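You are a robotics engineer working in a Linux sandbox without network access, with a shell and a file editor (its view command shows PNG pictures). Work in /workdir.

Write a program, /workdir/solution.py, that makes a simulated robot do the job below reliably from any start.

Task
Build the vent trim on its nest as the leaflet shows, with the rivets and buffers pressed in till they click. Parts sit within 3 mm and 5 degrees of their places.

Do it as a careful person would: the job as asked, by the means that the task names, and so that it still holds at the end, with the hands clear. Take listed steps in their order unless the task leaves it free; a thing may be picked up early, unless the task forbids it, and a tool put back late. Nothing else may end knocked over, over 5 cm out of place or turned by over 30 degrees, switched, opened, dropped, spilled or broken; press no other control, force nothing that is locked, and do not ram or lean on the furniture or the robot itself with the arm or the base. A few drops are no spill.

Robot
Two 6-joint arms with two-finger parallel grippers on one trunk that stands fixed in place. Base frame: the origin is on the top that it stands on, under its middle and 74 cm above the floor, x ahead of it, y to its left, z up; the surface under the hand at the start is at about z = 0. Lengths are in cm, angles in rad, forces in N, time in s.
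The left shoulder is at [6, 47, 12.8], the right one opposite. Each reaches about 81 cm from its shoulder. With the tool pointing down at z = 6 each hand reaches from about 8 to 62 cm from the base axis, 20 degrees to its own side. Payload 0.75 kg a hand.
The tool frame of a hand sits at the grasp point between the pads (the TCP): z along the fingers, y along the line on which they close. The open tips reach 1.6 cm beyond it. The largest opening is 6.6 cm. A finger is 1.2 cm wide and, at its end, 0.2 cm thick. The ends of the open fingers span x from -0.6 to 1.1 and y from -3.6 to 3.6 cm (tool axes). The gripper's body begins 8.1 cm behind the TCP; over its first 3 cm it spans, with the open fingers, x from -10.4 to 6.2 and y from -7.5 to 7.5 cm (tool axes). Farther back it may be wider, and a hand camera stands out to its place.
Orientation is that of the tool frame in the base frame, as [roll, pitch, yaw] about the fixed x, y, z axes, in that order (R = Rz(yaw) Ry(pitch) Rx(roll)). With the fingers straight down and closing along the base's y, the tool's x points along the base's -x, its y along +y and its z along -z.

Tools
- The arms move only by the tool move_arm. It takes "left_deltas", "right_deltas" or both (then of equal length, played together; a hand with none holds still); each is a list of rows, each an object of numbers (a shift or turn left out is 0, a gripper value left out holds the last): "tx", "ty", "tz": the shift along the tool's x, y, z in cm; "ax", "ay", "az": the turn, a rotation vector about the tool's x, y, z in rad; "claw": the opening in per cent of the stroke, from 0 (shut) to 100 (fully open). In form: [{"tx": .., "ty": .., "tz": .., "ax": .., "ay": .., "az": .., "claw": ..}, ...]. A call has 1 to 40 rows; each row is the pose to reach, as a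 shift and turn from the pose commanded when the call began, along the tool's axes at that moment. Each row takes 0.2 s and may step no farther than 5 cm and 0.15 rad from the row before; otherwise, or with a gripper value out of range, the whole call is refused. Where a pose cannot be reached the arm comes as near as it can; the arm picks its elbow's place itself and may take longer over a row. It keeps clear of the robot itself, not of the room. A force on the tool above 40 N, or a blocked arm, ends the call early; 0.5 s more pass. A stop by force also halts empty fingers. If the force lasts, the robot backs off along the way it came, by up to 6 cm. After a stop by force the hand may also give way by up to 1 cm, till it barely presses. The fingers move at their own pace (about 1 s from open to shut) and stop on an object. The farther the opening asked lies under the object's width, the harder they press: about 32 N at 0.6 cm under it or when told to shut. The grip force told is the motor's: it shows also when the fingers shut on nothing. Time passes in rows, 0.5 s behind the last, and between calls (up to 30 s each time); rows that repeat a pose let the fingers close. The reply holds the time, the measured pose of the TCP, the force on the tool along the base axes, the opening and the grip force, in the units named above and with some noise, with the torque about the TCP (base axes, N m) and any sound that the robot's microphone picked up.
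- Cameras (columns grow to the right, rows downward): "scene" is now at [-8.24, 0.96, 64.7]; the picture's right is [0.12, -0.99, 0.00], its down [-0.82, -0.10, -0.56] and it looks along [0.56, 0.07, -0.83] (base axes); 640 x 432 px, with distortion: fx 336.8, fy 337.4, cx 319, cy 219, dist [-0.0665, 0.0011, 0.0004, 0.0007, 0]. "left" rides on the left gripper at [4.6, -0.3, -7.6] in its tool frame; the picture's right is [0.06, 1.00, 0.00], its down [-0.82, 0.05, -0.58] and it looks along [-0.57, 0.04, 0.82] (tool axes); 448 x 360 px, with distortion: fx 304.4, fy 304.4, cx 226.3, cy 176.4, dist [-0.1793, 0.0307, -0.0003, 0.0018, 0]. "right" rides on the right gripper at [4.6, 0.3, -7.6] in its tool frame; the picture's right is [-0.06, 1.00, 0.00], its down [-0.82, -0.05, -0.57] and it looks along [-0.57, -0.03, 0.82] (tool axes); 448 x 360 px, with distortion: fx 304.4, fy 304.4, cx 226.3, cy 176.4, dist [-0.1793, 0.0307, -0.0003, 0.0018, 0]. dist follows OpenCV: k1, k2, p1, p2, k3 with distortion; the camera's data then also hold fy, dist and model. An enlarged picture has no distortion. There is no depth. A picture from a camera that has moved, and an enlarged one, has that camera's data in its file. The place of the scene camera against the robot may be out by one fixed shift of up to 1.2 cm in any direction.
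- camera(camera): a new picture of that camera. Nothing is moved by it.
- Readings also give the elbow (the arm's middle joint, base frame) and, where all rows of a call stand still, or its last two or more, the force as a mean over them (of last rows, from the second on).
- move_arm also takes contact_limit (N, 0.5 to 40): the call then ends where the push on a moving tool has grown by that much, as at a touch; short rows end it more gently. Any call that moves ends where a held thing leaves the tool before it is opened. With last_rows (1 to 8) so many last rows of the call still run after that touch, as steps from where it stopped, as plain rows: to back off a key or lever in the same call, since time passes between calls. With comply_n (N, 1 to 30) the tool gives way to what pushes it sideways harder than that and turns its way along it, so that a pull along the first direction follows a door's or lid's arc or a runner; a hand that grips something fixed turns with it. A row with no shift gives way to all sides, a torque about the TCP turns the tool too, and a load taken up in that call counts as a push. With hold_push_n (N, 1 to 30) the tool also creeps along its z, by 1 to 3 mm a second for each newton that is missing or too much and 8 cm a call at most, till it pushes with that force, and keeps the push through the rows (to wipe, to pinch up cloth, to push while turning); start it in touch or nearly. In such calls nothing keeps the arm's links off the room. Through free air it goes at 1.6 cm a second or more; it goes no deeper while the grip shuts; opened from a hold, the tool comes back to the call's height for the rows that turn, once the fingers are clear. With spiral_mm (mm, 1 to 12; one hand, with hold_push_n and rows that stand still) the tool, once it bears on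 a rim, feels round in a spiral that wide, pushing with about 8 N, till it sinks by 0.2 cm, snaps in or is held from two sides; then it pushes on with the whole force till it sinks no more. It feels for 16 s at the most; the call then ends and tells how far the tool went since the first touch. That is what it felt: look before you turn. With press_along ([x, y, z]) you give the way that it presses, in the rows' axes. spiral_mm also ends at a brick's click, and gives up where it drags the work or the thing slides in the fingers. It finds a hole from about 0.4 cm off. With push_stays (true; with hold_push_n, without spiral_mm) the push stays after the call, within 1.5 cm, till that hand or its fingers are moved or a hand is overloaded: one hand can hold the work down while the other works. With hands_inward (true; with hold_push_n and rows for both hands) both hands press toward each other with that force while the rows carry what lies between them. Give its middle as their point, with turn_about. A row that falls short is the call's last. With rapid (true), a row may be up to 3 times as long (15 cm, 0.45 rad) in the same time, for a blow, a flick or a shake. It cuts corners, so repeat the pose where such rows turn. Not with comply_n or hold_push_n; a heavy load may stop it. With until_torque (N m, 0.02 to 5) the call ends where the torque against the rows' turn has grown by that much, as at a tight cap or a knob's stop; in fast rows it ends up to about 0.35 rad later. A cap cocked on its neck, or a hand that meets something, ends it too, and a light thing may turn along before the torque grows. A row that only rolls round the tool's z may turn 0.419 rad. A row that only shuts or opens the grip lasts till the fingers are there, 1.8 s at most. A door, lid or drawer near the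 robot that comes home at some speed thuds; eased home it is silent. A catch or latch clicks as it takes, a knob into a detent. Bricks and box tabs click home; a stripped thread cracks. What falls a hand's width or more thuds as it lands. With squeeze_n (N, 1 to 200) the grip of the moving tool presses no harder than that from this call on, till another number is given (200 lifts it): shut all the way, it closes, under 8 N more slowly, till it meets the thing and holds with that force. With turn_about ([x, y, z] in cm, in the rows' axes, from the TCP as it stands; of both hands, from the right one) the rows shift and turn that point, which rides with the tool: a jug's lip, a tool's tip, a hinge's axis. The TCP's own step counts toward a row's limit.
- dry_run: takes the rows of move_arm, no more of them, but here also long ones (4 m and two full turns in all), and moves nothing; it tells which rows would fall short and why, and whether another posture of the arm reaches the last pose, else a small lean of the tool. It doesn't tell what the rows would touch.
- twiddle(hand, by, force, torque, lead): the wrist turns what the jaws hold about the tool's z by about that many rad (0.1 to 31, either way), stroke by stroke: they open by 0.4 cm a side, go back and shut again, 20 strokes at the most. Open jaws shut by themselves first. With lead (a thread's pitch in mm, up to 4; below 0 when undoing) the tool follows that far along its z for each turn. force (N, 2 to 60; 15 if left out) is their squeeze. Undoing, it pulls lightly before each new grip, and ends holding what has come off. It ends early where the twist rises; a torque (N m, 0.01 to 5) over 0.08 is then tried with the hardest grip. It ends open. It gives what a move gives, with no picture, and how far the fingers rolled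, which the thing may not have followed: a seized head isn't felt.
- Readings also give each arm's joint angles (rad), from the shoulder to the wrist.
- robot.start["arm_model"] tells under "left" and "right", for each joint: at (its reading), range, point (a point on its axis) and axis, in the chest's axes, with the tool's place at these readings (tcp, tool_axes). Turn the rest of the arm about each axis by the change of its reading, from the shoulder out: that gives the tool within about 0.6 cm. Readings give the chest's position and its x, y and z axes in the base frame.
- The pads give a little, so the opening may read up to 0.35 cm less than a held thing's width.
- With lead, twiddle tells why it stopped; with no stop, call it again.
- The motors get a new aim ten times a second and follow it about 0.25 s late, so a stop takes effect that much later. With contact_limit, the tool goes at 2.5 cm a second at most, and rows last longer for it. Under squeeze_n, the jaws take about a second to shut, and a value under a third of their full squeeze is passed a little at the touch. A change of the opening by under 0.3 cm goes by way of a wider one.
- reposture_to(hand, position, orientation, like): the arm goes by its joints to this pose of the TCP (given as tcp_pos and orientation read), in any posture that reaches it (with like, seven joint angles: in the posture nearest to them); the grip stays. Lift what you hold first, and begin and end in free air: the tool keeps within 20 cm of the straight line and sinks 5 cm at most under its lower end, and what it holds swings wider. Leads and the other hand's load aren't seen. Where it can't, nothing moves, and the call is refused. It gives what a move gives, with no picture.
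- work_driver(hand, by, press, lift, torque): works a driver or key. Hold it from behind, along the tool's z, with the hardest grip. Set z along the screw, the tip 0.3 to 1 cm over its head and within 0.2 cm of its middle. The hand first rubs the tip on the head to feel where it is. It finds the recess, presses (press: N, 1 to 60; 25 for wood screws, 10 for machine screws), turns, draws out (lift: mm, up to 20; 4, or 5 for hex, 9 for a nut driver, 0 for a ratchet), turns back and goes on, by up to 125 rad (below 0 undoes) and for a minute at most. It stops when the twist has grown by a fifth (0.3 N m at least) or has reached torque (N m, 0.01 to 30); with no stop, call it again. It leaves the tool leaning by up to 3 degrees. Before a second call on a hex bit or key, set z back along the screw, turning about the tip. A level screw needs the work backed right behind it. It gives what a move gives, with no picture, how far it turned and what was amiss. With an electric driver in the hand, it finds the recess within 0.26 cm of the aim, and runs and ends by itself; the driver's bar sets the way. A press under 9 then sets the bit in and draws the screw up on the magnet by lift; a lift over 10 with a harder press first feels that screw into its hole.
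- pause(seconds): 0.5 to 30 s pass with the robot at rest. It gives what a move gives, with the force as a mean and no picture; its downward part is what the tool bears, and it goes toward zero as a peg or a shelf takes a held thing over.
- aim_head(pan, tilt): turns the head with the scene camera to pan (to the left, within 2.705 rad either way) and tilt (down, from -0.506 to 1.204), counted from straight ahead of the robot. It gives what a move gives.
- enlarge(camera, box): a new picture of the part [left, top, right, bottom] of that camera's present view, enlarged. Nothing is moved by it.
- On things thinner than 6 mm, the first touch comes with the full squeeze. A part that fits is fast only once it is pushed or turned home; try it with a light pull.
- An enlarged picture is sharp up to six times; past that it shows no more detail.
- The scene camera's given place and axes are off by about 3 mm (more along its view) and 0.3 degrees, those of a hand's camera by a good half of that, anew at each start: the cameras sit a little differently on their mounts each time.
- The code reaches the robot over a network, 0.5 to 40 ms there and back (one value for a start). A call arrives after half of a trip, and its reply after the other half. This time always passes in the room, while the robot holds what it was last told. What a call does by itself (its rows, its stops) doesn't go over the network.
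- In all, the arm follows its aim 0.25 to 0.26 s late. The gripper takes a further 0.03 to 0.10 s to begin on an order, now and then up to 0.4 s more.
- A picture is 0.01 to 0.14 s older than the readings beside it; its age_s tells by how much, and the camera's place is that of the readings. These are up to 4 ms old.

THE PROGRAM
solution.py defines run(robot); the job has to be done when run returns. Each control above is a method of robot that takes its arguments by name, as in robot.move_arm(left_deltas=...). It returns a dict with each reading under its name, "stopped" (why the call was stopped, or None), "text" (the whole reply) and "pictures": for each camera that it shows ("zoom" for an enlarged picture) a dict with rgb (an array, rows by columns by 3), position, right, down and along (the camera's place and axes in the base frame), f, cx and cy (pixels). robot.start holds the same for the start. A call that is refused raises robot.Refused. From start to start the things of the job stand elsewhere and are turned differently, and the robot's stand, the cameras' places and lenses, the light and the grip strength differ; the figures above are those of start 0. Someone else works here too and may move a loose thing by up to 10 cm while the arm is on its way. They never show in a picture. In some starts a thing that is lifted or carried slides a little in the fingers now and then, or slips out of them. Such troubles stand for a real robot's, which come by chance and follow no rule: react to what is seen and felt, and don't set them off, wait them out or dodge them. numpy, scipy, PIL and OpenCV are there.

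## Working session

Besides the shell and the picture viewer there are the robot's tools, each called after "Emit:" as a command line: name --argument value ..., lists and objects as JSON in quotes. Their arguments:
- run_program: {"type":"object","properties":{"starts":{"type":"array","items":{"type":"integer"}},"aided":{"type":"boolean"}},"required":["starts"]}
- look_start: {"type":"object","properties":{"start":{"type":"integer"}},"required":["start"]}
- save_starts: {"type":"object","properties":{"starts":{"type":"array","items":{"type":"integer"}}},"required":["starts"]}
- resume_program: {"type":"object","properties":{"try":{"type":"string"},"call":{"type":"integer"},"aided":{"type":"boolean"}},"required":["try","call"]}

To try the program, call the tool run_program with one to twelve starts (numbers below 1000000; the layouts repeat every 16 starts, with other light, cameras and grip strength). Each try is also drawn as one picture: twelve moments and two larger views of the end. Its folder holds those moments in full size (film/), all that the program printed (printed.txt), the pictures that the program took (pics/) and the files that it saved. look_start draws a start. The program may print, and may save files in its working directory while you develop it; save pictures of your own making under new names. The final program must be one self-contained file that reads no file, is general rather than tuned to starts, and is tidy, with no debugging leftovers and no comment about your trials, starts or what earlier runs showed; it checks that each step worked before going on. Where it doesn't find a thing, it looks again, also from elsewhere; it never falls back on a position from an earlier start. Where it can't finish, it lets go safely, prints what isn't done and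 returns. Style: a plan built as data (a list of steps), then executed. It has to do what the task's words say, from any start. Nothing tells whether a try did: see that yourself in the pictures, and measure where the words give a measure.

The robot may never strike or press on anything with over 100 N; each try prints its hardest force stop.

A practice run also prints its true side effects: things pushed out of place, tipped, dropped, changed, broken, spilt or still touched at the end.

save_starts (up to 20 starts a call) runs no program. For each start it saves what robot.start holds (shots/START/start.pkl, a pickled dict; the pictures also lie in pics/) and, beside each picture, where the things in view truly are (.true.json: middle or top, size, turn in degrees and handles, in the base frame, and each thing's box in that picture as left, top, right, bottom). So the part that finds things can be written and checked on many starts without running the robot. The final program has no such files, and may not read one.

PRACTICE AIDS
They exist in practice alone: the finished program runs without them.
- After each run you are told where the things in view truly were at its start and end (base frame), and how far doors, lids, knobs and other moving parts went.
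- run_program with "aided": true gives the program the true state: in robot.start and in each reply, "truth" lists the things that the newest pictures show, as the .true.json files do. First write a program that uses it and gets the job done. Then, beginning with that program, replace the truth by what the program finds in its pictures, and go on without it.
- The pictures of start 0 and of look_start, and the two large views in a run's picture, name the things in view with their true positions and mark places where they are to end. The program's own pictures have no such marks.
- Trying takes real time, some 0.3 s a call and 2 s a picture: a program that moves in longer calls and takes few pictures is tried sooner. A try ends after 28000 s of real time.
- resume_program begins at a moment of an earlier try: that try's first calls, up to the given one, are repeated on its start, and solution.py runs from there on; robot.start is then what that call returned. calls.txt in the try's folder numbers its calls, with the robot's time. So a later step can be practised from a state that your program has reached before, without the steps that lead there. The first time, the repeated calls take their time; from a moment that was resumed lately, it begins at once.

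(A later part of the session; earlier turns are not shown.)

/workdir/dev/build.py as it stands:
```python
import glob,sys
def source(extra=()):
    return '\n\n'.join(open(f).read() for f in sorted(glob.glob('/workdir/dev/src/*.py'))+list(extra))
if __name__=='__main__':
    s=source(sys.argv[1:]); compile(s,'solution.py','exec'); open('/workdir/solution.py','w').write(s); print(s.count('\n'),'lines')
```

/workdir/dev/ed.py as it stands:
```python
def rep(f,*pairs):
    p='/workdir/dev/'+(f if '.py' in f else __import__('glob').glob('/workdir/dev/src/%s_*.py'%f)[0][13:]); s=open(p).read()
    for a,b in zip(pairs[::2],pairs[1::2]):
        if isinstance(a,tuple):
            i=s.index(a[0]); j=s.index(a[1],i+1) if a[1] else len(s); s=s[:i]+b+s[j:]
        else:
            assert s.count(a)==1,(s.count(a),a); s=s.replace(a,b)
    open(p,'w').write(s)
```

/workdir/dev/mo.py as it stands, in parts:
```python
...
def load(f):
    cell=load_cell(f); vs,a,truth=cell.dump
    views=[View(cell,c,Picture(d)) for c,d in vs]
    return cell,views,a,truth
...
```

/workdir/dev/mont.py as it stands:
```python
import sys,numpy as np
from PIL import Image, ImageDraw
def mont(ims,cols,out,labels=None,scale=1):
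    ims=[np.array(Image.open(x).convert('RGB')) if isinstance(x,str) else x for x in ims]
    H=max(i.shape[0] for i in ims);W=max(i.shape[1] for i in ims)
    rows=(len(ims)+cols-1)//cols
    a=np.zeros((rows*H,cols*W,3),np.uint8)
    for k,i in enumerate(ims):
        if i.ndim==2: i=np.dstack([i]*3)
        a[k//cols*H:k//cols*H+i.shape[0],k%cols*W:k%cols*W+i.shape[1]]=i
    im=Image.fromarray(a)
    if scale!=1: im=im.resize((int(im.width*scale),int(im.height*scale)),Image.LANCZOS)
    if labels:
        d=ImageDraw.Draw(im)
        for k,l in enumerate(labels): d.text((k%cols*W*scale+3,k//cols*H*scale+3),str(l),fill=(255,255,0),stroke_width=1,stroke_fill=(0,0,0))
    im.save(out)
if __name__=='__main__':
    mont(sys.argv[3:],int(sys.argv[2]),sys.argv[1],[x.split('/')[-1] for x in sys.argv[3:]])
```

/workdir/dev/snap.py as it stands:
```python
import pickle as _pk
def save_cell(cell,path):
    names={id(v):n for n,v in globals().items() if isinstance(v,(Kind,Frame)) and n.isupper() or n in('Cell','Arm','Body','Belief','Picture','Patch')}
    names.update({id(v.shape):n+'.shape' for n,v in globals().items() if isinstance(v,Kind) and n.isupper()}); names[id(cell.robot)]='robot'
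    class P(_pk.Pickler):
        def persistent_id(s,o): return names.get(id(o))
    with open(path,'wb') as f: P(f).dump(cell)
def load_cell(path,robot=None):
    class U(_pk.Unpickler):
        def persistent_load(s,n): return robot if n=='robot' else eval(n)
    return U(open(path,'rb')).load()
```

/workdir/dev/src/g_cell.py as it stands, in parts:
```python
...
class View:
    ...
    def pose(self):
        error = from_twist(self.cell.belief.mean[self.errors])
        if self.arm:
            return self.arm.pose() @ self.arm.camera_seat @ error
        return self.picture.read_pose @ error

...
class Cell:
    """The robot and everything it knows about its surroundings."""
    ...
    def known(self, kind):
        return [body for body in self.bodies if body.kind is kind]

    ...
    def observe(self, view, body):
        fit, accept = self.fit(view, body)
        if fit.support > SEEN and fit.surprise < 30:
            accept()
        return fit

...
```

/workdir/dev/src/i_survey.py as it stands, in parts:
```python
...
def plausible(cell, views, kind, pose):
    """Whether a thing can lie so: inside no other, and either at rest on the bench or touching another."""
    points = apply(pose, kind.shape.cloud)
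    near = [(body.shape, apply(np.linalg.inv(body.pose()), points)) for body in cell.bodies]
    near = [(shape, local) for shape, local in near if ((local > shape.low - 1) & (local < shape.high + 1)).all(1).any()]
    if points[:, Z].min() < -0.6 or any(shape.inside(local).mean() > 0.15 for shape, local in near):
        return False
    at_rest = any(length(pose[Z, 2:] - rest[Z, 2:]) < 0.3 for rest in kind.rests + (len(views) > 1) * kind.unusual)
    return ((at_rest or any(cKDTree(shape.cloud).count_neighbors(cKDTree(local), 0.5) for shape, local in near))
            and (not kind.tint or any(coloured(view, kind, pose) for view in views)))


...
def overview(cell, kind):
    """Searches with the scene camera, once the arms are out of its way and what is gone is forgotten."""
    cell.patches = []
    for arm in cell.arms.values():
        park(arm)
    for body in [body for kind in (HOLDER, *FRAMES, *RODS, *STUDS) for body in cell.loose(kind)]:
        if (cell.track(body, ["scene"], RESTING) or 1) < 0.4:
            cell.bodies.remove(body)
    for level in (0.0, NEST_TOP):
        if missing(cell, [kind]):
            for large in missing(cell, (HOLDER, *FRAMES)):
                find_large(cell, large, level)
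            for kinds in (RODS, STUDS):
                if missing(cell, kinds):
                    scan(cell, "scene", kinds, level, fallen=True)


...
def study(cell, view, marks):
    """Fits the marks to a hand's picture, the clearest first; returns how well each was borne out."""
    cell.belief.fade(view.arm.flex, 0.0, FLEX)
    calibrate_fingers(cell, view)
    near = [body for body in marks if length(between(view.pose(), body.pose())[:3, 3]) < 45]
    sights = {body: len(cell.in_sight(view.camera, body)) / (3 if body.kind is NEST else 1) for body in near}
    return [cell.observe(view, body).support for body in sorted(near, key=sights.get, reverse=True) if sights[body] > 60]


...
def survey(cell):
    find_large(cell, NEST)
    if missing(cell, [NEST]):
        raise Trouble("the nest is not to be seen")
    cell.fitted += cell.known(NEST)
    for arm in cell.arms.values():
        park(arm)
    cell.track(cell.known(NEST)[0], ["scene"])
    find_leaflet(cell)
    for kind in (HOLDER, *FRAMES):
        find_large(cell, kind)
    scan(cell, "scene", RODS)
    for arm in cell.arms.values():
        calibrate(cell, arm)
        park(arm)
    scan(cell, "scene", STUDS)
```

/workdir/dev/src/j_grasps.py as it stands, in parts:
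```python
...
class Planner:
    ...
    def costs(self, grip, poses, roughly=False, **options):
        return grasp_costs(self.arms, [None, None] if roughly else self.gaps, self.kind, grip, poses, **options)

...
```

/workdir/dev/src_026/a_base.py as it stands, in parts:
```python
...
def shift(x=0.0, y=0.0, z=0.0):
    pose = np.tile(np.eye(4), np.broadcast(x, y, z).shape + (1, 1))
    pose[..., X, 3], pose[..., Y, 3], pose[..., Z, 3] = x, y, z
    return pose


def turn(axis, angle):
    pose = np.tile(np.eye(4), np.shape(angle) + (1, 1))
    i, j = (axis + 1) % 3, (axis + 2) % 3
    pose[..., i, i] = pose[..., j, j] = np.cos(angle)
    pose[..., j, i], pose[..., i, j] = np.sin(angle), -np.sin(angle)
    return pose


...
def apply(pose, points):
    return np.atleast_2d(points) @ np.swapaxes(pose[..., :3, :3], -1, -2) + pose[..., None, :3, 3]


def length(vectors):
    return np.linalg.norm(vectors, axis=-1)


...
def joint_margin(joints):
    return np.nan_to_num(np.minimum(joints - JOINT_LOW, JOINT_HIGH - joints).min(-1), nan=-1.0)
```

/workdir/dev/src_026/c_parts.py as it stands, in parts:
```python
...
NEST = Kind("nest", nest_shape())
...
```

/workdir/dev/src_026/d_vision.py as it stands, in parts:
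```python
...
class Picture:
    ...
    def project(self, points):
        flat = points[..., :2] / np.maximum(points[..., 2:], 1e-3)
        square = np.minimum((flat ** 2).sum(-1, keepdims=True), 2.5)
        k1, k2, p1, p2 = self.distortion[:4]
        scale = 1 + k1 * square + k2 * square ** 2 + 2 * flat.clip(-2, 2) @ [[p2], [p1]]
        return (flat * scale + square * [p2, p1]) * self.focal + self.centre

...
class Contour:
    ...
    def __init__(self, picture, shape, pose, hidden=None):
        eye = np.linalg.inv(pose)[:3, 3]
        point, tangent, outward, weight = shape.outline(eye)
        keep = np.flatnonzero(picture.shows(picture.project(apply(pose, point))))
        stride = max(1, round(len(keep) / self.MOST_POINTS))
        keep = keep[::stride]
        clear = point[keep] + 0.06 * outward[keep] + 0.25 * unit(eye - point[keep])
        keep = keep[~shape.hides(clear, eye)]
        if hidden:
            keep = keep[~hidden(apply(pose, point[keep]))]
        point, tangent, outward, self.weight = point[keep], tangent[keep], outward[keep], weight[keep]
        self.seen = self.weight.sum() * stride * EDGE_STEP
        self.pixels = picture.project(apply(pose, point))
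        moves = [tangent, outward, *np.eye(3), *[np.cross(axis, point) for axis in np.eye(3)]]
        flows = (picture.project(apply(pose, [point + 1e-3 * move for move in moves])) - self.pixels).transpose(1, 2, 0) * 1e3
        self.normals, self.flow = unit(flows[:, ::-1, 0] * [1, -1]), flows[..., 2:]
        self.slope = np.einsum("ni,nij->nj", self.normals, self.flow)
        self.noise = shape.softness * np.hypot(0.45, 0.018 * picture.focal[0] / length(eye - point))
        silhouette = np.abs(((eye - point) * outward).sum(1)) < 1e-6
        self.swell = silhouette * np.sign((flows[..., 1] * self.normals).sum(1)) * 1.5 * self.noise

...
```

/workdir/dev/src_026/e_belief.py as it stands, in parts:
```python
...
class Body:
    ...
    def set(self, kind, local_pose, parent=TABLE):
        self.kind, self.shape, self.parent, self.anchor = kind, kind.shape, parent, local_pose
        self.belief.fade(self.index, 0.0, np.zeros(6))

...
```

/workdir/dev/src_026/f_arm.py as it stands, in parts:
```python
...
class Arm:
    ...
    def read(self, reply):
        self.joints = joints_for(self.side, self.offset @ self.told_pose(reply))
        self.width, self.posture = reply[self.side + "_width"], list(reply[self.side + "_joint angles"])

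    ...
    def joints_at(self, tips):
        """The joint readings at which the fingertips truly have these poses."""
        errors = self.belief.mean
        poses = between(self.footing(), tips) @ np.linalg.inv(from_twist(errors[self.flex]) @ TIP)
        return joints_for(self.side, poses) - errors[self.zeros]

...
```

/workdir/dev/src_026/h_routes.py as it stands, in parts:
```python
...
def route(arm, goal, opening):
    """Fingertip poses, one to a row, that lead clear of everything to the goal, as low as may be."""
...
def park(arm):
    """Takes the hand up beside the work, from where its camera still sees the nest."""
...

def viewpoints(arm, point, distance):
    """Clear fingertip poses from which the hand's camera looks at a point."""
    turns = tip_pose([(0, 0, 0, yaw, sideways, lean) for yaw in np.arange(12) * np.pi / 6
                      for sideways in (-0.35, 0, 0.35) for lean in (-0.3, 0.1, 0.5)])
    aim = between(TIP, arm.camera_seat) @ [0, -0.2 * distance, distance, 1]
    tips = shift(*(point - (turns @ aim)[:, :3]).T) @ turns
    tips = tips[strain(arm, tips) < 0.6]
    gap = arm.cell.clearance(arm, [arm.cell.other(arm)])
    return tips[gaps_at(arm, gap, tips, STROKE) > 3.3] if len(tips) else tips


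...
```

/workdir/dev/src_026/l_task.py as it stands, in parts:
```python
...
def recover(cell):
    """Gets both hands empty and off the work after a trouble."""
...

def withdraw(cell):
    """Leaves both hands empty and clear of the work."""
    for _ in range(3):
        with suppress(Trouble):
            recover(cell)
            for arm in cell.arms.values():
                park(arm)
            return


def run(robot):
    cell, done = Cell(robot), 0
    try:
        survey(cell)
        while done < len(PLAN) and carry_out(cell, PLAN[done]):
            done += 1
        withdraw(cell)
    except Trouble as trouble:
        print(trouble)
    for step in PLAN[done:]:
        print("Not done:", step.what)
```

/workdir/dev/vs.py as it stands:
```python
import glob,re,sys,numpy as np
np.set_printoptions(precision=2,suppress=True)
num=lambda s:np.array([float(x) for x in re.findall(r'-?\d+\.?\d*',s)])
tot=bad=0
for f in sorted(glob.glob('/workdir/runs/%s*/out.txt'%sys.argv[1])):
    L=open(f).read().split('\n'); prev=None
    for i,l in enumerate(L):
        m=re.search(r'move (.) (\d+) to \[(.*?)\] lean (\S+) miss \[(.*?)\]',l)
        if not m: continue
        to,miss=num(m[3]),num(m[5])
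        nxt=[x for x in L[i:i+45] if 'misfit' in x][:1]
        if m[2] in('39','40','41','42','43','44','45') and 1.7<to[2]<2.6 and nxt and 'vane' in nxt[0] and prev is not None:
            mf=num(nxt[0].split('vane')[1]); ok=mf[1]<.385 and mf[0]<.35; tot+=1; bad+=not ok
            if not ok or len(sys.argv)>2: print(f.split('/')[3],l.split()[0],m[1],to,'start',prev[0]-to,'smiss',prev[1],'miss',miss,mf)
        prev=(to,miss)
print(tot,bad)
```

```bash
cd /workdir/dev; export OMP_NUM_THREADS=1 OPENBLAS_NUM_THREADS=1; cat lib.py | head -30; cat > t4.py <<'E'
from lib import *
import pickle,types
for n in [115,3]+[i for i in range(16) if i!=3]:
    st=pickle.load(open('/workdir/shots/%d/start.pkl'%n,'rb'))
    print(n,*[np.array(st[s+k]) for s in('left','right') for k in('_tcp_pos',)],*[np.array(st[s+'_joint angles'])[[0,1,3,4,5,6]] for s in('left','right')] if n in(115,3) else '')
E
python3 t4.py
```

```text
import sys,glob,pickle,time,json
sys.path.insert(0,'/workdir/dev')
for _f in sorted(glob.glob('/workdir/dev/src/*.py')): exec(compile(open(_f).read(),_f,'exec'))
from mont import mont
np.set_printoptions(precision=3,suppress=True,linewidth=200)
def draw(pic,cons,k=1,g=.7):
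    im=(255*(pic.rgb/255)**g).astype('u1'); im=cv2.resize(im,None,fx=k,fy=k,interpolation=cv2.INTER_CUBIC)
    for c,col in cons:
        for (u,v),w in zip((c.pixels+.5)*k-.5,c.weight):
            u,v=int(round(u)),int(round(v))
            im[v:v+1+(k>1),u:u+1+(k>1)]=col if w==1 else (0,200,255)
    return im
def log(run): return pickle.load(open('/workdir/runs/%s/log.pkl'%run,'rb'))
def read_pose(r,h):
    a=r[h+'_orientation']; return shift(*r[h+'_tcp_pos'])@turn(Z,a[2])@turn(Y,a[1])@turn(X,a[0])
KINDS={k.name:k for k in (NEST,LEAFLET,HOLDER,CARRIER,RIM,BAR,LONG_VANE,SHORT_VANE,RIVET,BUFFER)}
@lru_cache(64)
def picfiles(run):
    d='/workdir/runs/%s/'%run; calls=[int(l.split()[0]) for l in open(d+'calls.txt') if l.split()[-1] in('camera','enlarge')]
    fs=sorted((f for f in glob.glob(d+'pics/*.png') if not f.split('/')[-1].startswith('000_')),key=lambda f:int(f.split('/')[-1].split('_')[0]))
    return dict(zip(calls,fs))
def rawpic(run,call): return cv2.imread(picfiles(run)[call])[...,::-1]
def fits(run): return pickle.load(open('/workdir/runs/%s/dbg.pkl'%run,'rb'))['fits']
def gam(im,g=.6): return (255*(im/255)**g).astype('u1')
class _NS: pass
def fake_hidden(f):
    cell=_NS(); cell.bodies=[]; cell.arms={}
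    for n,P in f['others']:
        b=_NS(); b.shape=KINDS[n].shape; b.kind=KINDS[n]; b.pose=lambda P=P:P; cell.bodies.append(b)
    for h,(P,w) in f['arms'].items():
115 [35.15  2.83 21.58] [ 32.24 -26.6   28.38] [0.988 0.864 0.229 0.002 2.068 0.979] [ 0.66  -0.063  1.457  0.     1.765  0.656]
3 [34.76  5.55 21.62] [ 35.88 -32.63  27.24] [0.963 0.599 0.724 0.002 1.841 0.958] [ 0.449 -0.07   1.504  0.     1.728  0.445]
0 [34.08  8.97 21.66] [ 32.69 -26.04  29.21]
1 [28.75  0.   21.5 ] [ 37.01 -38.92  25.89]
2 [39.68 46.92 29.38] [ 36.24 -39.27  30.04]
4 [28.62  3.46 26.04] [ 33.21 -25.35  25.1 ]
5 [28.05  6.94 26.64] [ 38.31 -28.    24.81]
6 [33.96  9.53 23.96] [ 33.91 -24.33  21.88]
7 [37.11 19.07 21.76] [ 31.9  -14.99  26.28]
8 [28.77 -0.72 21.87] [ 29.78 -33.88  31.88]
9 [28.74 -0.54 21.5 ] [ 38.58 -34.05  21.92]
10 [28.74 -0.13 21.61] [ 35.32 -40.78  27.52]
11 [34.55  7.   21.64] [ 39.88 -30.09  21.78]
12 [34.91  4.46 21.55] [ 29.84 -18.92  26.23]
13 [39.64 46.86 28.76] [ 28.52 -39.79  29.5 ]
14 [39.42 46.88 20.17] [ 32.16 -38.25  32.  ]
15 [39.47 46.94 20.23] [ 36.71 -46.9   31.38]
```

View /workdir/runs/027_start115/film/11_3s.png

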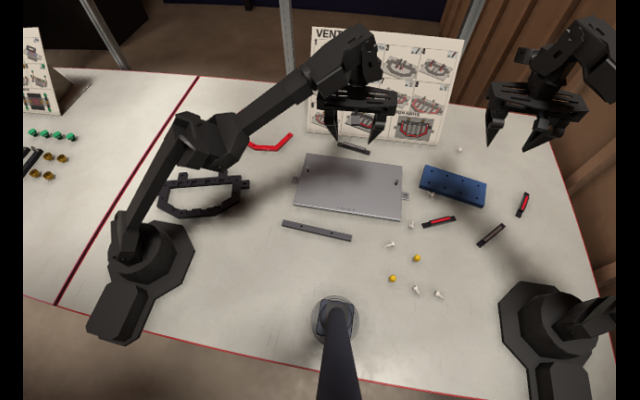

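Emit:
save_starts --starts '[129,131,132,136,137,138,140,145,147,152,153,154,156,161,163,168,169,170,172,179]'

```text
shots/129: start.pkl, pics/000_scene.true.json, pics/000_right.true.json, pics/000_left.true.json
shots/131: start.pkl, pics/000_scene.true.json, pics/000_right.true.json, pics/000_left.true.json
shots/132: start.pkl, pics/000_scene.true.json, pics/000_right.true.json, pics/000_left.true.json
shots/136: start.pkl, pics/000_scene.true.json, pics/000_right.true.json, pics/000_left.true.json
shots/137: start.pkl, pics/000_scene.true.json, pics/000_right.true.json, pics/000_left.true.json
shots/138: start.pkl, pics/000_scene.true.json, pics/000_right.true.json, pics/000_left.true.json
shots/140: start.pkl, pics/000_scene.true.json, pics/000_right.true.json, pics/000_left.true.json
shots/145: start.pkl, pics/000_scene.true.json, pics/000_right.true.json, pics/000_left.true.json
shots/147: start.pkl, pics/000_scene.true.json, pics/000_right.true.json, pics/000_left.true.json
shots/152: start.pkl, pics/000_scene.true.json, pics/000_right.true.json, pics/000_left.true.json
shots/153: start.pkl, pics/000_scene.true.json, pics/000_right.true.json, pics/000_left.true.json
shots/154: start.pkl, pics/000_scene.true.json, pics/000_right.true.json, pics/000_left.true.json
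shots/156: start.pkl, pics/000_scene.true.json, pics/000_right.true.json, pics/000_left.true.json
shots/161: start.pkl, pics/000_scene.true.json, pics/000_right.true.json, pics/000_left.true.json
shots/163: start.pkl, pics/000_scene.true.json, pics/000_right.true.json, pics/000_left.true.json
shots/168: start.pkl, pics/000_scene.true.json, pics/000_right.true.json, pics/000_left.true.json
shots/169: start.pkl, pics/000_scene.true.json, pics/000_right.true.json, pics/000_left.true.json
shots/170: start.pkl, pics/000_scene.true.json, pics/000_right.true.json, pics/000_left.true.json
shots/172: start.pkl, pics/000_scene.true.json, pics/000_right.true.json, pics/000_left.true.json
shots/179: start.pkl, pics/000_scene.true.json, pics/000_right.true.json, pics/000_left.true.json
```

Emit:
save_starts --starts '[128,130,133,134,135,139,141,142,143,144,146,148,149,150,151,155,157,158,159,160]'

```text
shots/128: start.pkl, pics/000_scene.true.json, pics/000_right.true.json, pics/000_left.true.json
shots/130: start.pkl, pics/000_scene.true.json, pics/000_right.true.json, pics/000_left.true.json
shots/133: start.pkl, pics/000_scene.true.json, pics/000_right.true.json, pics/000_left.true.json
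shots/134: start.pkl, pics/000_scene.true.json, pics/000_right.true.json, pics/000_left.true.json
shots/135: start.pkl, pics/000_scene.true.json, pics/000_right.true.json, pics/000_left.true.json
shots/139: start.pkl, pics/000_scene.true.json, pics/000_right.true.json, pics/000_left.true.json
shots/141: start.pkl, pics/000_scene.true.json, pics/000_right.true.json, pics/000_left.true.json
shots/142: start.pkl, pics/000_scene.true.json, pics/000_right.true.json, pics/000_left.true.json
shots/143: start.pkl, pics/000_scene.true.json, pics/000_right.true.json, pics/000_left.true.json
shots/144: start.pkl, pics/000_scene.true.json, pics/000_right.true.json, pics/000_left.true.json
shots/146: start.pkl, pics/000_scene.true.json, pics/000_right.true.json, pics/000_left.true.json
shots/148: start.pkl, pics/000_scene.true.json, pics/000_right.true.json, pics/000_left.true.json
shots/149: start.pkl, pics/000_scene.true.json, pics/000_right.true.json, pics/000_left.true.json
shots/150: start.pkl, pics/000_scene.true.json, pics/000_right.true.json, pics/000_left.true.json
shots/151: start.pkl, pics/000_scene.true.json, pics/000_right.true.json, pics/000_left.true.json
shots/155: start.pkl, pics/000_scene.true.json, pics/000_right.true.json, pics/000_left.true.json
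shots/157: start.pkl, pics/000_scene.true.json, pics/000_right.true.json, pics/000_left.true.json
shots/158: start.pkl, pics/000_scene.true.json, pics/000_right.true.json, pics/000_left.true.json
shots/159: start.pkl, pics/000_scene.true.json, pics/000_right.true.json, pics/000_left.true.json
shots/160: start.pkl, pics/000_scene.true.json, pics/000_right.true.json, pics/000_left.true.json
```

```bash
cd /workdir/dev; export OMP_NUM_THREADS=1 OPENBLAS_NUM_THREADS=1; cat > t4.py <<'E'
from lib import *
import pickle,types,os
for n in sorted(map(int,os.listdir('/workdir/shots'))):
    st=pickle.load(open('/workdir/shots/%d/start.pkl'%n,'rb'))
    cell=Cell(types.SimpleNamespace(start=st)); b=cell.spare; b.set(NEST,shift(35,0)@turn(Z,-np.pi/2)); cell.bodies.append(b)
    out=[]
    def travel(arm,goal,opening):
        t=time.time(); r=route(arm,goal,6.6); q=arm.joints_at(r); out.append('%d rows %.1fs nan %d'%(len(r),time.time()-t,np.isnan(q).any())); arm.joints=q[-1]
    for s,a in cell.arms.items():
        out.append('| %s elbow %.3f/%.3f m %.2f'%(s[0],a.joints[2],a.posture[3],joint_margin(a.joints)))
        try: park(a)
        except Trouble as e: out.append('FAIL')
    o=' '.join(out)
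    if 'FAIL' in o or 'm -' in o or 'nan 1' in o or 'm 0.0' in o: print(n,o)
E
python3 t4.py; python3 - <<'E'
from ed import rep
rep('a','np.arccos(np.where(np.abs(cosine) <= 1, cosine, np.nan))','np.arccos(np.where(cosine < 1.003, np.minimum(cosine, 1), np.nan))')
E
echo; python3 t4.py
```

```text
Traceback (most recent call last):
  File "/workdir/dev/src/g_cell.py", line 102, in act
    reply = getattr(self.robot, control)(**arguments)
            ~~~~~~~^^^^^^^^^^^^^^^^^^^^^
AttributeError: 'types.SimpleNamespace' object has no attribute 'reposture_to'

During handling of the above exception, another exception occurred:

Traceback (most recent call last):
  File "/workdir/dev/t4.py", line 11, in <module>
    try: park(a)
         ~~~~^^^
  File "/workdir/dev/src/h_routes.py", line 90, in park
    travel(arm, goal, None if arm.held else STROKE)
    ~~~~~~^^^^^^^^^^^^^^^^^^^^^^^^^^^^^^^^^^^^^^^^^
  File "/workdir/dev/src/h_routes.py", line 78, in travel
    arm.synchronise()
    ~~~~~~~~~~~~~~~^^
  File "/workdir/dev/src/f_arm.py", line 140, in synchronise
    self.cell.act("reposture_to", hand=self.side, position=pose[:3, 3].tolist(),
    ~~~~~~~~~~~~~^^^^^^^^^^^^^^^^^^^^^^^^^^^^^^^^^^^^^^^^^^^^^^^^^^^^^^^^^^^^^^^
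  File "/workdir/dev/src/g_cell.py", line 103, in act
    except self.robot.Refused as refusal:
           ^^^^^^^^^^^^^^^^^^
AttributeError: 'types.SimpleNamespace' object has no attribute 'Refused'
Traceback (most recent call last):
  File "/workdir/dev/src/g_cell.py", line 102, in act
    reply = getattr(self.robot, control)(**arguments)
            ~~~~~~~^^^^^^^^^^^^^^^^^^^^^
AttributeError: 'types.SimpleNamespace' object has no attribute 'reposture_to'

During handling of the above exception, another exception occurred:

Traceback (most recent call last):
  File "/workdir/dev/t4.py", line 11, in <module>
    try: park(a)
         ~~~~^^^
  File "/workdir/dev/src/h_routes.py", line 90, in park
    travel(arm, goal, None if arm.held else STROKE)
    ~~~~~~^^^^^^^^^^^^^^^^^^^^^^^^^^^^^^^^^^^^^^^^^
  File "/workdir/dev/src/h_routes.py", line 78, in travel
    arm.synchronise()
    ~~~~~~~~~~~~~~~^^
  File "/workdir/dev/src/f_arm.py", line 140, in synchronise
    self.cell.act("reposture_to", hand=self.side, position=pose[:3, 3].tolist(),
    ~~~~~~~~~~~~~^^^^^^^^^^^^^^^^^^^^^^^^^^^^^^^^^^^^^^^^^^^^^^^^^^^^^^^^^^^^^^^
  File "/workdir/dev/src/g_cell.py", line 103, in act
    except self.robot.Refused as refusal:
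           ^^^^^^^^^^^^^^^^^^
AttributeError: 'types.SimpleNamespace' object has no attribute 'Refused'
```

```bash
cd /workdir/dev; export OMP_NUM_THREADS=1 OPENBLAS_NUM_THREADS=1; sed -i 's/^    for s,a in cell.arms.items():/    park.__globals__["travel"]=travel\n&/' t4.py; python3 t4.py 2>&1 | tail -30
```

```text
1 | l elbow 0.452/0.473 m 0.00 19 rows 0.0s nan 0 | r elbow 1.602/1.597 m 0.46 14 rows 0.0s nan 0
8 | l elbow 0.286/0.260 m -0.16 20 rows 0.0s nan 0 | r elbow 1.522/1.520 m 0.25 14 rows 0.0s nan 0
9 | l elbow 0.255/0.337 m -0.19 20 rows 0.0s nan 0 | r elbow 1.626/1.623 m 0.58 14 rows 0.0s nan 0
10 | l elbow 0.469/0.452 m 0.02 19 rows 0.0s nan 0 | r elbow 1.608/1.607 m 0.40 14 rows 0.0s nan 0
115 | l elbow 0.196/0.229 m -0.25 19 rows 0.0s nan 0 | r elbow 1.462/1.457 m 0.37 15 rows 0.0s nan 0
129 | l elbow 0.240/0.360 m -0.21 20 rows 0.0s nan 0 | r elbow 1.639/1.634 m 0.38 14 rows 0.0s nan 0
137 | l elbow 0.523/0.534 m 0.07 19 rows 0.0s nan 0 | r elbow 1.660/1.658 m 0.41 14 rows 0.0s nan 0
152 | l elbow 0.442/0.449 m -0.01 19 rows 0.0s nan 0 | r elbow 1.741/1.740 m 0.52 14 rows 0.0s nan 0
153 | l elbow 0.357/0.398 m -0.09 19 rows 0.0s nan 0 | r elbow 1.508/1.506 m 0.37 14 rows 0.0s nan 0
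154 | l elbow 0.482/0.504 m 0.03 19 rows 0.0s nan 0 | r elbow 1.536/1.534 m 0.39 14 rows 0.0s nan 0
163 | l elbow 0.281/0.328 m -0.17 19 rows 0.0s nan 0 | r elbow 1.446/1.443 m 0.43 15 rows 0.0s nan 0
168 | l elbow 0.515/0.503 m 0.07 19 rows 0.0s nan 0 | r elbow 1.727/1.726 m 0.48 14 rows 0.0s nan 0
169 | l elbow 0.348/0.403 m -0.10 20 rows 0.0s nan 0 | r elbow 1.688/1.684 m 0.43 14 rows 0.0s nan 0
179 | l elbow 0.196/0.227 m -0.25 19 rows 0.0s nan 0 | r elbow 1.386/1.381 m 0.20 15 rows 0.0s nan 0
```

```bash
cd /workdir/dev; export OMP_NUM_THREADS=1 OPENBLAS_NUM_THREADS=1; python3 - <<'E'
from ed import rep
rep('a','cosine < 1.003','cosine < 1.01')
rep('d','''        flows = (picture.project(apply(pose, [point + 1e-3 * move for move in moves])) - self.pixels).transpose(1, 2, 0) * 1e3
''','''        nudged = picture.project(apply(pose, [point + 1e-3 * move for move in moves]))
        flows = (nudged - self.pixels).transpose(1, 2, 0) * 1e3
''')
rep('i','''    near = [(body.shape, apply(np.linalg.inv(body.pose()), points)) for body in cell.bodies]
    near = [(shape, local) for shape, local in near if ((local > shape.low - 1) & (local < shape.high + 1)).all(1).any()]
''','''    others = [(body.shape, apply(np.linalg.inv(body.pose()), points)) for body in cell.bodies]
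    near = [(shape, local) for shape, local in others if length(local - local.clip(shape.low, shape.high)).min() < 1]
''','''    return [cell.observe(view, body).support for body in sorted(near, key=sights.get, reverse=True) if sights[body] > 60]
''','''    near.sort(key=sights.get, reverse=True)
    return [cell.observe(view, body).support for body in near if sights[body] > 60]
''','''    cell.patches = []
    for arm in cell.arms.values():
        park(arm)
''','''    cell.patches = []
    park_both(cell)
''','''    cell.fitted += cell.known(NEST)
    for arm in cell.arms.values():
        park(arm)
''','''    cell.fitted += cell.known(NEST)
    park_both(cell)
''')
rep('h','''def viewpoints(''','''def park_both(cell):
    """An arm that finds its way barred tries again once the other has gone."""
    for arm in 2 * list(cell.arms.values()):
        with suppress(Trouble):
            park(arm)


def viewpoints(''')
rep('l',('def withdraw(','def run('),'''def withdraw(cell):
    """Leaves both hands empty and clear of the work."""
    for _ in range(3):
        with suppress(Trouble):
            recover(cell)
            break
    park_both(cell)


''')
E
python3 t4.py 2>&1 | grep -cE "FAIL|nan 1|Error"; python3 build.py snap.py debug.py
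```

```text
0
2261 lines
```

Emit:
run_program --starts '[179,129,117,119,120,121,123,125]' --aided true

```text
start 179: the program ran to its end; ended at 1174 s after 813 calls; force stops 0; side effects: none; picture: runs/031_start179/film.png
truly, at the start (base frame, cm): trim carrier middle [26.7, 42.3, 0.9], turned -75.0 degrees; red rim middle [52.5, 33.8, 0.6], turned -115.0 degrees; closing bar middle [21.1, 7.8, 0.6], turned -94.0 degrees; short vane middle [29.3, -23.8, 0.8], turned -156.0 degrees; long vane middle [27.8, -37.4, 0.8], turned 44.0 degrees; long vane middle [51.1, 1.5, 0.8], turned -12.0 degrees; short vane middle [39.1, -48.1, 0.8], turned -117.0 degrees; push rivet middle [9.7, -23.2, 0.5], turned 156.0 degrees; push rivet middle [56.9, -31.8, 0.5], turned -112.0 degrees; push rivet middle [27.2, -16.5, 0.5], turned -113.0 degrees; push rivet middle [9.9, -18.0, 0.5], turned 136.0 degrees; push rivet middle [38.1, -21.6, 0.5], turned -37.0 degrees; push rivet middle [20.3, -10.8, 0.5], turned 30.0 degrees; rubber buffer middle [11.7, -11.9, 1.2], turned -167.0 degrees; rubber buffer middle [17.7, -17.5, 1.2], turned -158.0 degrees; leaflet middle [65.9, -3.3, 13.3], turned -88.0 degrees
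truly, at the end (base frame, cm): trim carrier middle [37.2, 1.0, 2.1], turned -90.0 degrees; red rim middle [35.9, 1.0, 3.0], turned -90.0 degrees; closing bar middle [41.0, 1.0, 3.0], turned 90.0 degrees; short vane middle [36.4, 6.9, 2.5], turned -90.0 degrees; long vane middle [35.9, 3.0, 2.5], turned -90.0 degrees; long vane middle [35.9, -1.0, 2.5], turned -90.0 degrees; short vane middle [36.4, -5.0, 2.5], turned 90.0 degrees; push rivet middle [30.8, -3.0, 2.8], turned -176.0 degrees; push rivet middle [40.4, 11.3, 2.8], turned 170.0 degrees; push rivet middle [30.8, 5.0, 2.8], turned 100.0 degrees; push rivet middle [40.4, -9.3, 2.8], turned -163.0 degrees; push rivet middle [41.0, -3.0, 2.8], turned -166.0 degrees; push rivet middle [41.0, 5.0, 2.8], turned -164.0 degrees; rubber buffer middle [43.6, -5.0, 2.5], turned -156.0 degrees; rubber buffer middle [43.6, 7.0, 2.5], turned -81.0 degrees; rivet holder middle [41.8, -28.1, 0.8], turned -103.0 degrees

start 129: the program ran to its end; ended at 1222 s after 840 calls; force stops 0; side effects: none; picture: runs/031_start129/film.png
truly, at the start (base frame, cm): trim carrier middle [25.5, 36.6, 0.9], turned 112.0 degrees; red rim middle [50.7, 27.8, 0.6], turned -108.0 degrees; closing bar middle [16.9, 10.4, 0.6], turned 37.0 degrees; short vane middle [12.0, -2.8, 0.8], turned 172.0 degrees; long vane middle [52.1, -42.6, 0.8], turned -96.0 degrees; long vane middle [11.6, -23.6, 0.8], turned 102.0 degrees; short vane middle [7.4, -30.5, 0.8], turned 105.0 degrees; push rivet middle [25.9, -20.5, 0.5], turned -84.0 degrees; push rivet middle [22.9, -12.1, 0.5], turned -162.0 degrees; push rivet middle [32.4, -25.0, 0.5], turned -166.0 degrees; push rivet middle [42.6, -21.7, 0.5], turned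 175.0 degrees; push rivet middle [51.2, 8.1, 0.5], turned -154.0 degrees; push rivet middle [30.9, -33.4, 0.5], turned 134.0 degrees; rubber buffer middle [31.4, -38.3, 1.2], turned -82.0 degrees; rubber buffer middle [37.4, -40.5, 1.2], turned -30.0 degrees; rivet holder middle [46.3, -25.3, 0.8], turned -106.0 degrees
truly, at the end (base frame, cm): trim carrier middle [37.2, 1.0, 2.1], turned -90.0 degrees; red rim middle [35.9, 1.0, 3.0], turned -90.0 degrees; closing bar middle [41.0, 1.0, 3.0], turned -90.0 degrees; short vane middle [36.4, 7.0, 2.5], turned -90.0 degrees; long vane middle [35.9, -1.0, 2.5], turned -90.0 degrees; long vane middle [35.9, 3.0, 2.5], turned -90.0 degrees; short vane middle [36.4, -5.0, 2.5], turned -90.0 degrees; push rivet middle [41.0, 5.0, 2.8], turned -176.0 degrees; push rivet middle [30.8, 5.0, 2.8], turned 89.0 degrees; push rivet middle [40.4, -9.3, 2.8], turned -177.0 degrees; push rivet middle [41.0, -3.0, 2.8], turned -155.0 degrees; push rivet middle [40.4, 11.3, 2.8], turned -5.0 degrees; push rivet middle [30.8, -3.0, 2.8], turned 116.0 degrees; rubber buffer middle [43.6, 7.0, 2.5], turned 22.0 degrees; rubber buffer middle [43.6, -5.0, 2.5], turned 58.0 degrees; rivet holder middle [46.3, -25.3, 0.8], turned -106.0 degrees

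start 117: the program ran to its end; ended at 1159 s after 803 calls; force stops 0; side effects: none; picture: runs/031_start117/film.png
truly, at the start (base frame, cm): trim carrier middle [25.7, 35.9, 0.9], turned -85.0 degrees; red rim middle [48.5, 38.2, 0.6], turned -173.0 degrees; closing bar middle [12.8, -3.7, 0.6], turned -63.0 degrees; short vane middle [13.4, 8.9, 0.8], turned -112.0 degrees; long vane middle [60.1, -25.5, 0.8], turned -140.0 degrees; long vane middle [27.7, -21.8, 0.8], turned -83.0 degrees; short vane middle [31.1, -43.9, 0.8], turned -112.0 degrees; push rivet middle [32.8, -29.5, 0.5], turned -73.0 degrees; push rivet middle [23.6, -11.3, 0.5], turned -136.0 degrees; push rivet middle [15.8, -21.7, 0.5], turned 103.0 degrees; push rivet middle [18.9, -15.8, 0.5], turned -42.0 degrees; push rivet middle [48.9, -39.0, 0.5], turned 28.0 degrees; push rivet middle [48.6, -9.1, 0.5], turned -33.0 degrees; rubber buffer middle [50.7, 1.0, 0.8], turned -132.0 degrees; rubber buffer middle [29.2, -33.4, 1.2], turned 46.0 degrees; leaflet middle [61.0, 3.9, 13.3], turned -89.0 degrees
truly, at the end (base frame, cm): trim carrier middle [37.2, 1.0, 2.1], turned -90.0 degrees; red rim middle [35.9, 1.0, 3.0], turned -90.0 degrees; closing bar middle [41.0, 1.0, 3.0], turned -90.0 degrees; short vane middle [36.4, 7.0, 2.5], turned 90.0 degrees; long vane middle [35.9, -1.0, 2.5], turned 90.0 degrees; long vane middle [35.9, 3.0, 2.5], turned 90.0 degrees; short vane middle [36.4, -5.0, 2.5], turned 90.0 degrees; push rivet middle [41.0, -3.0, 2.8], turned 168.0 degrees; push rivet middle [30.8, -3.0, 2.8], turned 106.0 degrees; push rivet middle [40.4, -9.3, 2.8], turned -176.0 degrees; push rivet middle [40.4, 11.3, 2.8], turned -154.0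 degrees; push rivet middle [30.8, 5.0, 2.8], turned 123.0 degrees; push rivet middle [41.0, 5.0, 2.8], turned -177.0 degrees; rubber buffer middle [43.6, 7.0, 2.5], turned -49.0 degrees; rubber buffer middle [43.6, -5.0, 2.5], turned 108.0 degrees; rivet holder middle [42.0, -29.0, 0.8], turned -90.0 degrees

start 119: the program ran to its end; ended at 1306 s after 850 calls; force stops 0; side effects: none; picture: runs/031_start119/film.png
truly, at the start (base frame, cm): trim carrier middle [11.9, 24.7, 0.9], turned 76.0 degrees; red rim middle [50.9, 51.3, 0.6], turned -97.0 degrees; closing bar middle [49.9, 9.7, 0.6], turned 74.0 degrees; short vane middle [9.5, -6.1, 0.8], turned 173.0 degrees; long vane middle [28.2, -32.1, 0.8], turned 118.0 degrees; long vane middle [28.4, -20.0, 0.8], turned -39.0 degrees; short vane middle [12.1, 4.3, 0.8], turned -84.0 degrees; push rivet middle [36.6, -36.0, 0.5], turned -13.0 degrees; push rivet middle [11.5, -27.0, 0.5], turned 76.0 degrees; push rivet middle [67.2, -21.8, 0.5], turned -109.0 degrees; push rivet middle [46.0, -38.3, 0.5], turned -87.0 degrees; push rivet middle [52.6, -12.8, 0.5], turned -168.0 degrees; push rivet middle [14.0, -12.8, 0.5], turned -156.0 degrees; rubber buffer middle [53.5, -1.7, 1.2], turned -176.0 degrees; rubber buffer middle [53.8, -33.0, 1.2], turned -49.0 degrees; rivet holder middle [42.0, -19.0, 0.8], turned -90.0 degrees
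truly, at the end (base frame, cm): trim carrier middle [37.2, 11.0, 2.1], turned -90.0 degrees; red rim middle [35.9, 11.0, 3.0], turned -90.0 degrees; closing bar middle [41.0, 11.0, 3.0], turned 90.0 degrees; short vane middle [36.4, 5.0, 2.5], turned -90.0 degrees; long vane middle [35.9, 9.0, 2.5], turned -90.0 degrees; long vane middle [35.9, 13.0, 2.5], turned -90.0 degrees; short vane middle [36.4, 17.0, 2.5], turned -90.0 degrees; push rivet middle [30.8, 7.0, 2.8], turned 172.0 degrees; push rivet middle [30.8, 15.0, 2.8], turned 147.0 degrees; push rivet middle [41.0, 15.0, 2.8], turned 123.0 degrees; push rivet middle [40.4, 21.3, 2.8], turned -33.0 degrees; push rivet middle [41.0, 7.0, 2.8], turned -157.0 degrees; push rivet middle [40.4, 0.7, 2.8], turned 179.0 degrees; rubber buffer middle [43.6, 17.0, 2.5], turned 127.0 degrees; rubber buffer middle [43.6, 5.0, 2.5], turned 42.0 degrees; rivet holder middle [42.0, -19.0, 0.8], turned -90.0 degrees
long vane in a middle pocket: the long vane is not where it should be

start 120: the program ran to its end; ended at 1134 s after 790 calls; force stops 0; side effects: none; picture: runs/031_start120/film.png
truly, at the start (base frame, cm): trim carrier middle [15.9, 30.0, 0.9], turned -166.0 degrees; red rim middle [41.6, 19.4, 0.6], turned -100.0 degrees; closing bar middle [23.7, -14.0, 0.6], turned -101.0 degrees; short vane middle [46.0, -25.3, 0.8], turned 80.0 degrees; long vane middle [23.3, -53.0, 0.8], turned 75.0 degrees; long vane middle [8.7, -21.9, 0.8], turned -87.0 degrees; short vane middle [15.0, -5.1, 0.8], turned -143.0 degrees; push rivet middle [53.6, -41.4, 0.5], turned -19.0 degrees; push rivet middle [35.4, -28.7, 0.5], turned 21.0 degrees; push rivet middle [25.0, -32.3, 0.5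], turned -116.0 degrees; push rivet middle [33.1, -47.5, 0.5], turned -39.0 degrees; push rivet middle [49.6, -17.0, 0.5], turned 127.0 degrees; push rivet middle [23.2, -39.3, 0.5], turned -5.0 degrees; rubber buffer middle [44.1, -57.7, 1.2], turned -84.0 degrees; rubber buffer middle [39.3, -53.7, 0.7], turned 173.0 degrees; rivet holder middle [43.6, -39.6, 0.8], turned -92.0 degrees
truly, at the end (base frame, cm): trim carrier middle [37.2, -9.0, 2.1], turned -90.0 degrees; red rim middle [35.9, -9.0, 3.0], turned -90.0 degrees; closing bar middle [41.0, -9.0, 3.0], turned 90.0 degrees; short vane middle [36.4, -15.0, 2.5], turned -90.0 degrees; long vane middle [35.9, -11.0, 2.5], turned -90.0 degrees; long vane middle [35.9, -7.0, 2.5], turned 90.0 degrees; short vane middle [36.4, -3.0, 2.5], turned -90.0 degrees; push rivet middle [40.4, -19.3, 2.8], turned -153.0 degrees; push rivet middle [30.8, -13.0, 2.8], turned 91.0 degrees; push rivet middle [30.8, -5.0, 2.8], turned 75.0 degrees; push rivet middle [40.4, 1.3, 2.8], turned 117.0 degrees; push rivet middle [41.0, -13.0, 2.8], turned 169.0 degrees; push rivet middle [41.0, -5.0, 2.8], turned -154.0 degrees; rubber buffer middle [43.6, -15.0, 2.5], turned 0.0 degrees; rubber buffer middle [43.6, -3.0, 2.5], turned 160.0 degrees; rivet holder middle [43.6, -39.6, 0.8], turned -92.0 degrees

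start 121: the program ran to its end; ended at 1241 s after 796 calls; force stops 0; side effects: none; picture: runs/031_start121/film.png
truly, at the start (base frame, cm): trim carrier middle [22.5, 30.0, 0.9], turned -95.0 degrees; red rim middle [45.1, 34.0, 0.6], turned 86.0 degrees; closing bar middle [9.3, -12.4, 0.6], turned 166.0 degrees; short vane middle [55.2, -34.4, 0.8], turned 47.0 degrees; long vane middle [40.1, -50.9, 0.8], turned 96.0 degrees; long vane middle [13.4, -28.6, 0.8], turned -100.0 degrees; short vane middle [26.7, -29.5, 0.8], turned -56.0 degrees; push rivet middle [32.0, -39.8, 0.5], turned -143.0 degrees; push rivet middle [24.1, -36.2, 0.5], turned 31.0 degrees; push rivet middle [35.3, -33.7, 0.5], turned 114.0 degrees; push rivet middle [30.1, -22.7, 0.5], turned 155.0 degrees; push rivet middle [25.1, -5.6, 0.5], turned 48.0 degrees; push rivet middle [47.4, -15.2, 0.5], turned 66.0 degrees; rubber buffer middle [18.2, -38.5, 1.2], turned 132.0 degrees; rubber buffer middle [22.9, -15.1, 1.2], turned 101.0 degrees; rivet holder middle [42.0, -34.0, 0.8], turned -90.0 degrees
truly, at the end (base frame, cm): trim carrier middle [37.2, -4.0, 2.1], turned -90.0 degrees; red rim middle [35.9, -4.0, 3.0], turned -90.0 degrees; closing bar middle [41.0, -4.0, 3.0], turned -90.0 degrees; short vane middle [36.3, -10.1, 2.5], turned 90.0 degrees; long vane middle [35.8, -2.1, 2.5], turned -90.0 degrees; long vane middle [35.8, -6.0, 2.5], turned 90.0 degrees; short vane middle [36.3, 1.9, 2.5], turned 90.0 degrees; push rivet middle [30.8, -8.0, 2.8], turned 79.0 degrees; push rivet middle [30.8, 0.0, 2.8], turned 105.0 degrees; push rivet middle [41.0, 0.0, 2.8], turned -177.0 degrees; push rivet middle [40.4, -14.3, 2.8], turned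 180.0 degrees; push rivet middle [40.4, 6.3, 2.8], turned 74.0 degrees; push rivet middle [41.0, -8.0, 2.8], turned -131.0 degrees; rubber buffer middle [43.6, 2.0, 2.5], turned -125.0 degrees; rubber buffer middle [43.6, -10.0, 2.5], turned 116.0 degrees; rivet holder middle [42.0, -34.0, 0.8], turned -90.0 degrees

start 123: the program ran to its end; ended at 1157 s after 769 calls; force stops 0; side effects: none; picture: runs/031_start123/film.png
truly, at the start (base frame, cm): trim carrier middle [25.1, 37.0, 0.9], turned 115.0 degrees; red rim middle [47.4, 39.5, 0.6], turned 96.0 degrees; closing bar middle [19.0, 10.1, 0.6], turned -111.0 degrees; short vane middle [33.5, -23.1, 0.8], turned 180.0 degrees; long vane middle [27.1, -39.7, 0.8], turned 141.0 degrees; long vane middle [26.2, -23.0, 0.8], turned -47.0 degrees; short vane middle [17.5, -7.3, 0.8], turned -24.0 degrees; push rivet middle [13.7, -17.1, 0.5], turned -50.0 degrees; push rivet middle [8.7, -30.2, 0.5], turned 97.0 degrees; push rivet middle [49.2, -16.6, 0.5], turned 49.0 degrees; push rivet middle [44.0, -19.0, 0.5], turned -84.0 degrees; push rivet middle [23.4, -9.1, 0.5], turned -2.0 degrees; push rivet middle [50.2, -22.1, 0.5], turned 10.0 degrees; rubber buffer middle [32.6, -30.6, 1.2], turned -7.0 degrees; rubber buffer middle [39.7, -41.3, 1.2], turned -77.0 degrees; rivet holder middle [42.0, -29.0, 0.8], turned -90.0 degrees
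truly, at the end (base frame, cm): trim carrier middle [37.2, 1.0, 2.1], turned -90.0 degrees; red rim middle [35.9, 1.1, 3.0], turned -90.0 degrees; closing bar middle [41.0, 1.1, 3.0], turned 90.0 degrees; short vane middle [36.3, -4.9, 2.5], turned -90.0 degrees; long vane middle [35.8, -1.0, 2.5], turned -90.0 degrees; long vane middle [35.9, 3.1, 2.5], turned 90.0 degrees; short vane middle [36.3, 7.0, 2.5], turned 90.0 degrees; push rivet middle [30.8, 5.0, 2.8], turned 115.0 degrees; push rivet middle [30.8, -3.0, 2.8], turned -177.0 degrees; push rivet middle [41.0, 5.0, 2.8], turned -150.0 degrees; push rivet middle [41.0, -3.0, 2.8], turned -154.0 degrees; push rivet middle [40.4, 11.3, 2.8], turned 163.0 degrees; push rivet middle [40.4, -9.3, 2.8], turned 177.0 degrees; rubber buffer middle [43.6, -5.0, 2.5], turned 54.0 degrees; rubber buffer middle [43.6, 7.0, 2.5], turned -135.0 degrees; rivet holder middle [42.0, -29.0, 0.8], turned -90.0 degrees

start 125: the program ran to its end; ended at 1110 s after 762 calls; force stops 0; side effects: none; picture: runs/031_start125/film.png
truly, at the start (base frame, cm): trim carrier middle [12.8, 20.5, 0.9], turned 21.0 degrees; red rim middle [58.5, 21.5, 0.6], turned -15.0 degrees; closing bar middle [16.0, -3.7, 0.6], turned -172.0 degrees; short vane middle [15.5, -14.6, 0.8], turned 95.0 degrees; long vane middle [32.1, -39.8, 0.8], turned -34.0 degrees; long vane middle [31.3, -51.9, 0.8], turned 77.0 degrees; short vane middle [51.4, -53.3, 0.8], turned 19.0 degrees; push rivet middle [23.2, -20.8, 0.5], turned 21.0 degrees; push rivet middle [13.7, -22.7, 0.5], turned 100.0 degrees; push rivet middle [20.4, -32.8, 0.5], turned -152.0 degrees; push rivet middle [33.9, -58.2, 0.5], turned -135.0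 degrees; push rivet middle [24.5, -29.2, 0.5], turned 94.0 degrees; rubber buffer middle [29.8, -30.4, 1.2], turned -8.0 degrees; rubber buffer middle [25.5, -43.6, 1.2], turned 65.0 degrees; rivet holder middle [42.0, -39.0, 0.8], turned -90.0 degrees
truly, at the end (base frame, cm): trim carrier middle [37.2, -9.0, 2.1], turned -90.0 degrees; red rim middle [35.9, -9.0, 3.0], turned -90.0 degrees; closing bar middle [41.0, -9.1, 3.0], turned -90.0 degrees; short vane middle [36.4, -15.0, 2.5], turned 90.0 degrees; long vane middle [35.9, -11.1, 2.5], turned 90.0 degrees; long vane middle [35.9, -7.1, 2.5], turned -90.0 degrees; short vane middle [36.4, -3.1, 2.5], turned 90.0 degrees; push rivet middle [40.4, 1.3, 2.8], turned 123.0 degrees; push rivet middle [30.8, -13.0, 2.8], turned -163.0 degrees; push rivet middle [30.8, -5.0, 2.8], turned 88.0 degrees; push rivet middle [41.0, -5.0, 2.8], turned -155.0 degrees; push rivet middle [41.0, -13.0, 2.8], turned 163.0 degrees; push rivet middle [40.4, -19.3, 2.8], turned -156.0 degrees; rubber buffer middle [43.6, -15.0, 2.5], turned -157.0 degrees; rubber buffer middle [43.6, -3.0, 2.5], turned -40.0 degrees; rivet holder middle [42.0, -39.0, 0.8], turned -90.0 degrees
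long vane in a middle pocket: the long vane is not where it should be
rivet in the closing bar: the fingers have not got the rivet
```

```bash
cd /workdir/dev; sed -i "s/in('39'/in('38','39'/" vs.py; python3 vs.py 031; cat > sm.py <<'E'
import glob,re,sys,collections
for f in sorted(glob.glob('/workdir/runs/%s*/out.txt'%sys.argv[1])):
    L=open(f).read().split('\n'); tries=collections.Counter(); kind=None; out=[]; costs=[]; inseat=False
    for l in L:
        m=re.search(r'== plan (.*?) cost (\S+)',l)
        if m: kind=m[1].split()[-1]; costs.append((float(m[2]),kind,l.split()[0][1:]))
        if '== ' in l: inseat='seat_part' in l
        m=re.search(r'move (.) (\d+) to \[\s*(\S+)\s+(\S+)\s+(\S+)\s*\]',l)
        if m and inseat and int(m[2])>=22 and float(m[5])<4.5: tries[kind]+=1
        if '== press' in l: tries['press']+=1
        if 'VIA' in l: tries['via']+=1
        if '== overview' in l or '== comb' in l: tries[l.split()[-1]]+=1
        if 'TROUBLE' in l: out.append(l[:110])
    print(f.split('start')[1][:-8],dict(tries),'snaps',sum('snap' in l for l in L if 'TEXT' in l),'cost',[c for c in costs if c[0]>6],L[-2][:18]); [print('    ',o) for o in out[:8]]
E
python3 sm.py 031
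```

```text
031_start121 [202 r [36.07 -2.51  2.15] start [-0.35  0.22  1.63] smiss [ 0.03  0.04 -0.02] miss [0.15 0.09 0.38] [0.16 0.73]
031_start179 [220 r [36.18 -1.43  2.51] start [-0.32  0.13  1.6 ] smiss [-0.13  0.25  0.04] miss [-0.05  0.1   0.39] [0.14 0.72]
34 2
117 {'carrier': 1, 'vane': 4, 'rim': 2, 'bar': 3, 'rivet': 6, 'press': 8, 'buffer': 2, 'via': 1} snaps 8 cost [] [803 1160/1841] EN
119 {'carrier': 1, 'via': 3, 'vane': 4, 'rim': 1, 'bar': 1, 'rivet': 6, 'press': 8, 'buffer': 2} snaps 8 cost [] [850 1306/1936] EN
     [191 326/570] TROUBLE the long vane is not where it should be
120 {'carrier': 1, 'vane': 4, 'rim': 3, 'bar': 1, 'rivet': 6, 'press': 8, 'via': 1, 'buffer': 2, 'overview': 1} snaps 8 cost [] [790 1134/1833] EN
121 {'carrier': 2, 'vane': 5, 'rim': 1, 'bar': 1, 'rivet': 6, 'press': 8, 'via': 3, 'buffer': 2} snaps 8 cost [] [796 1241/2012] EN
123 {'carrier': 1, 'vane': 4, 'rim': 1, 'bar': 1, 'rivet': 6, 'press': 8, 'via': 1, 'buffer': 3} snaps 8 cost [] [769 1157/1866] EN
125 {'carrier': 1, 'vane': 4, 'rim': 3, 'bar': 1, 'rivet': 6, 'press': 8, 'buffer': 2} snaps 8 cost [(7.5, 'rivet', '613'), (9.5, 'rivet', '626')] [762 1110/1888] EN
     [171 276/517] TROUBLE the long vane is not where it should be
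     [625 900/1533] TROUBLE the fingers have not got the rivet
129 {'carrier': 1, 'vane': 4, 'rim': 2, 'bar': 5, 'rivet': 6, 'press': 8, 'via': 1, 'buffer': 2} snaps 8 cost [] [840 1222/1902] EN
179 {'carrier': 1, 'vane': 5, 'rim': 3, 'bar': 3, 'rivet': 6, 'press': 8, 'via': 1, 'buffer': 2} snaps 8 cost [] [813 1174/1876] EN
```

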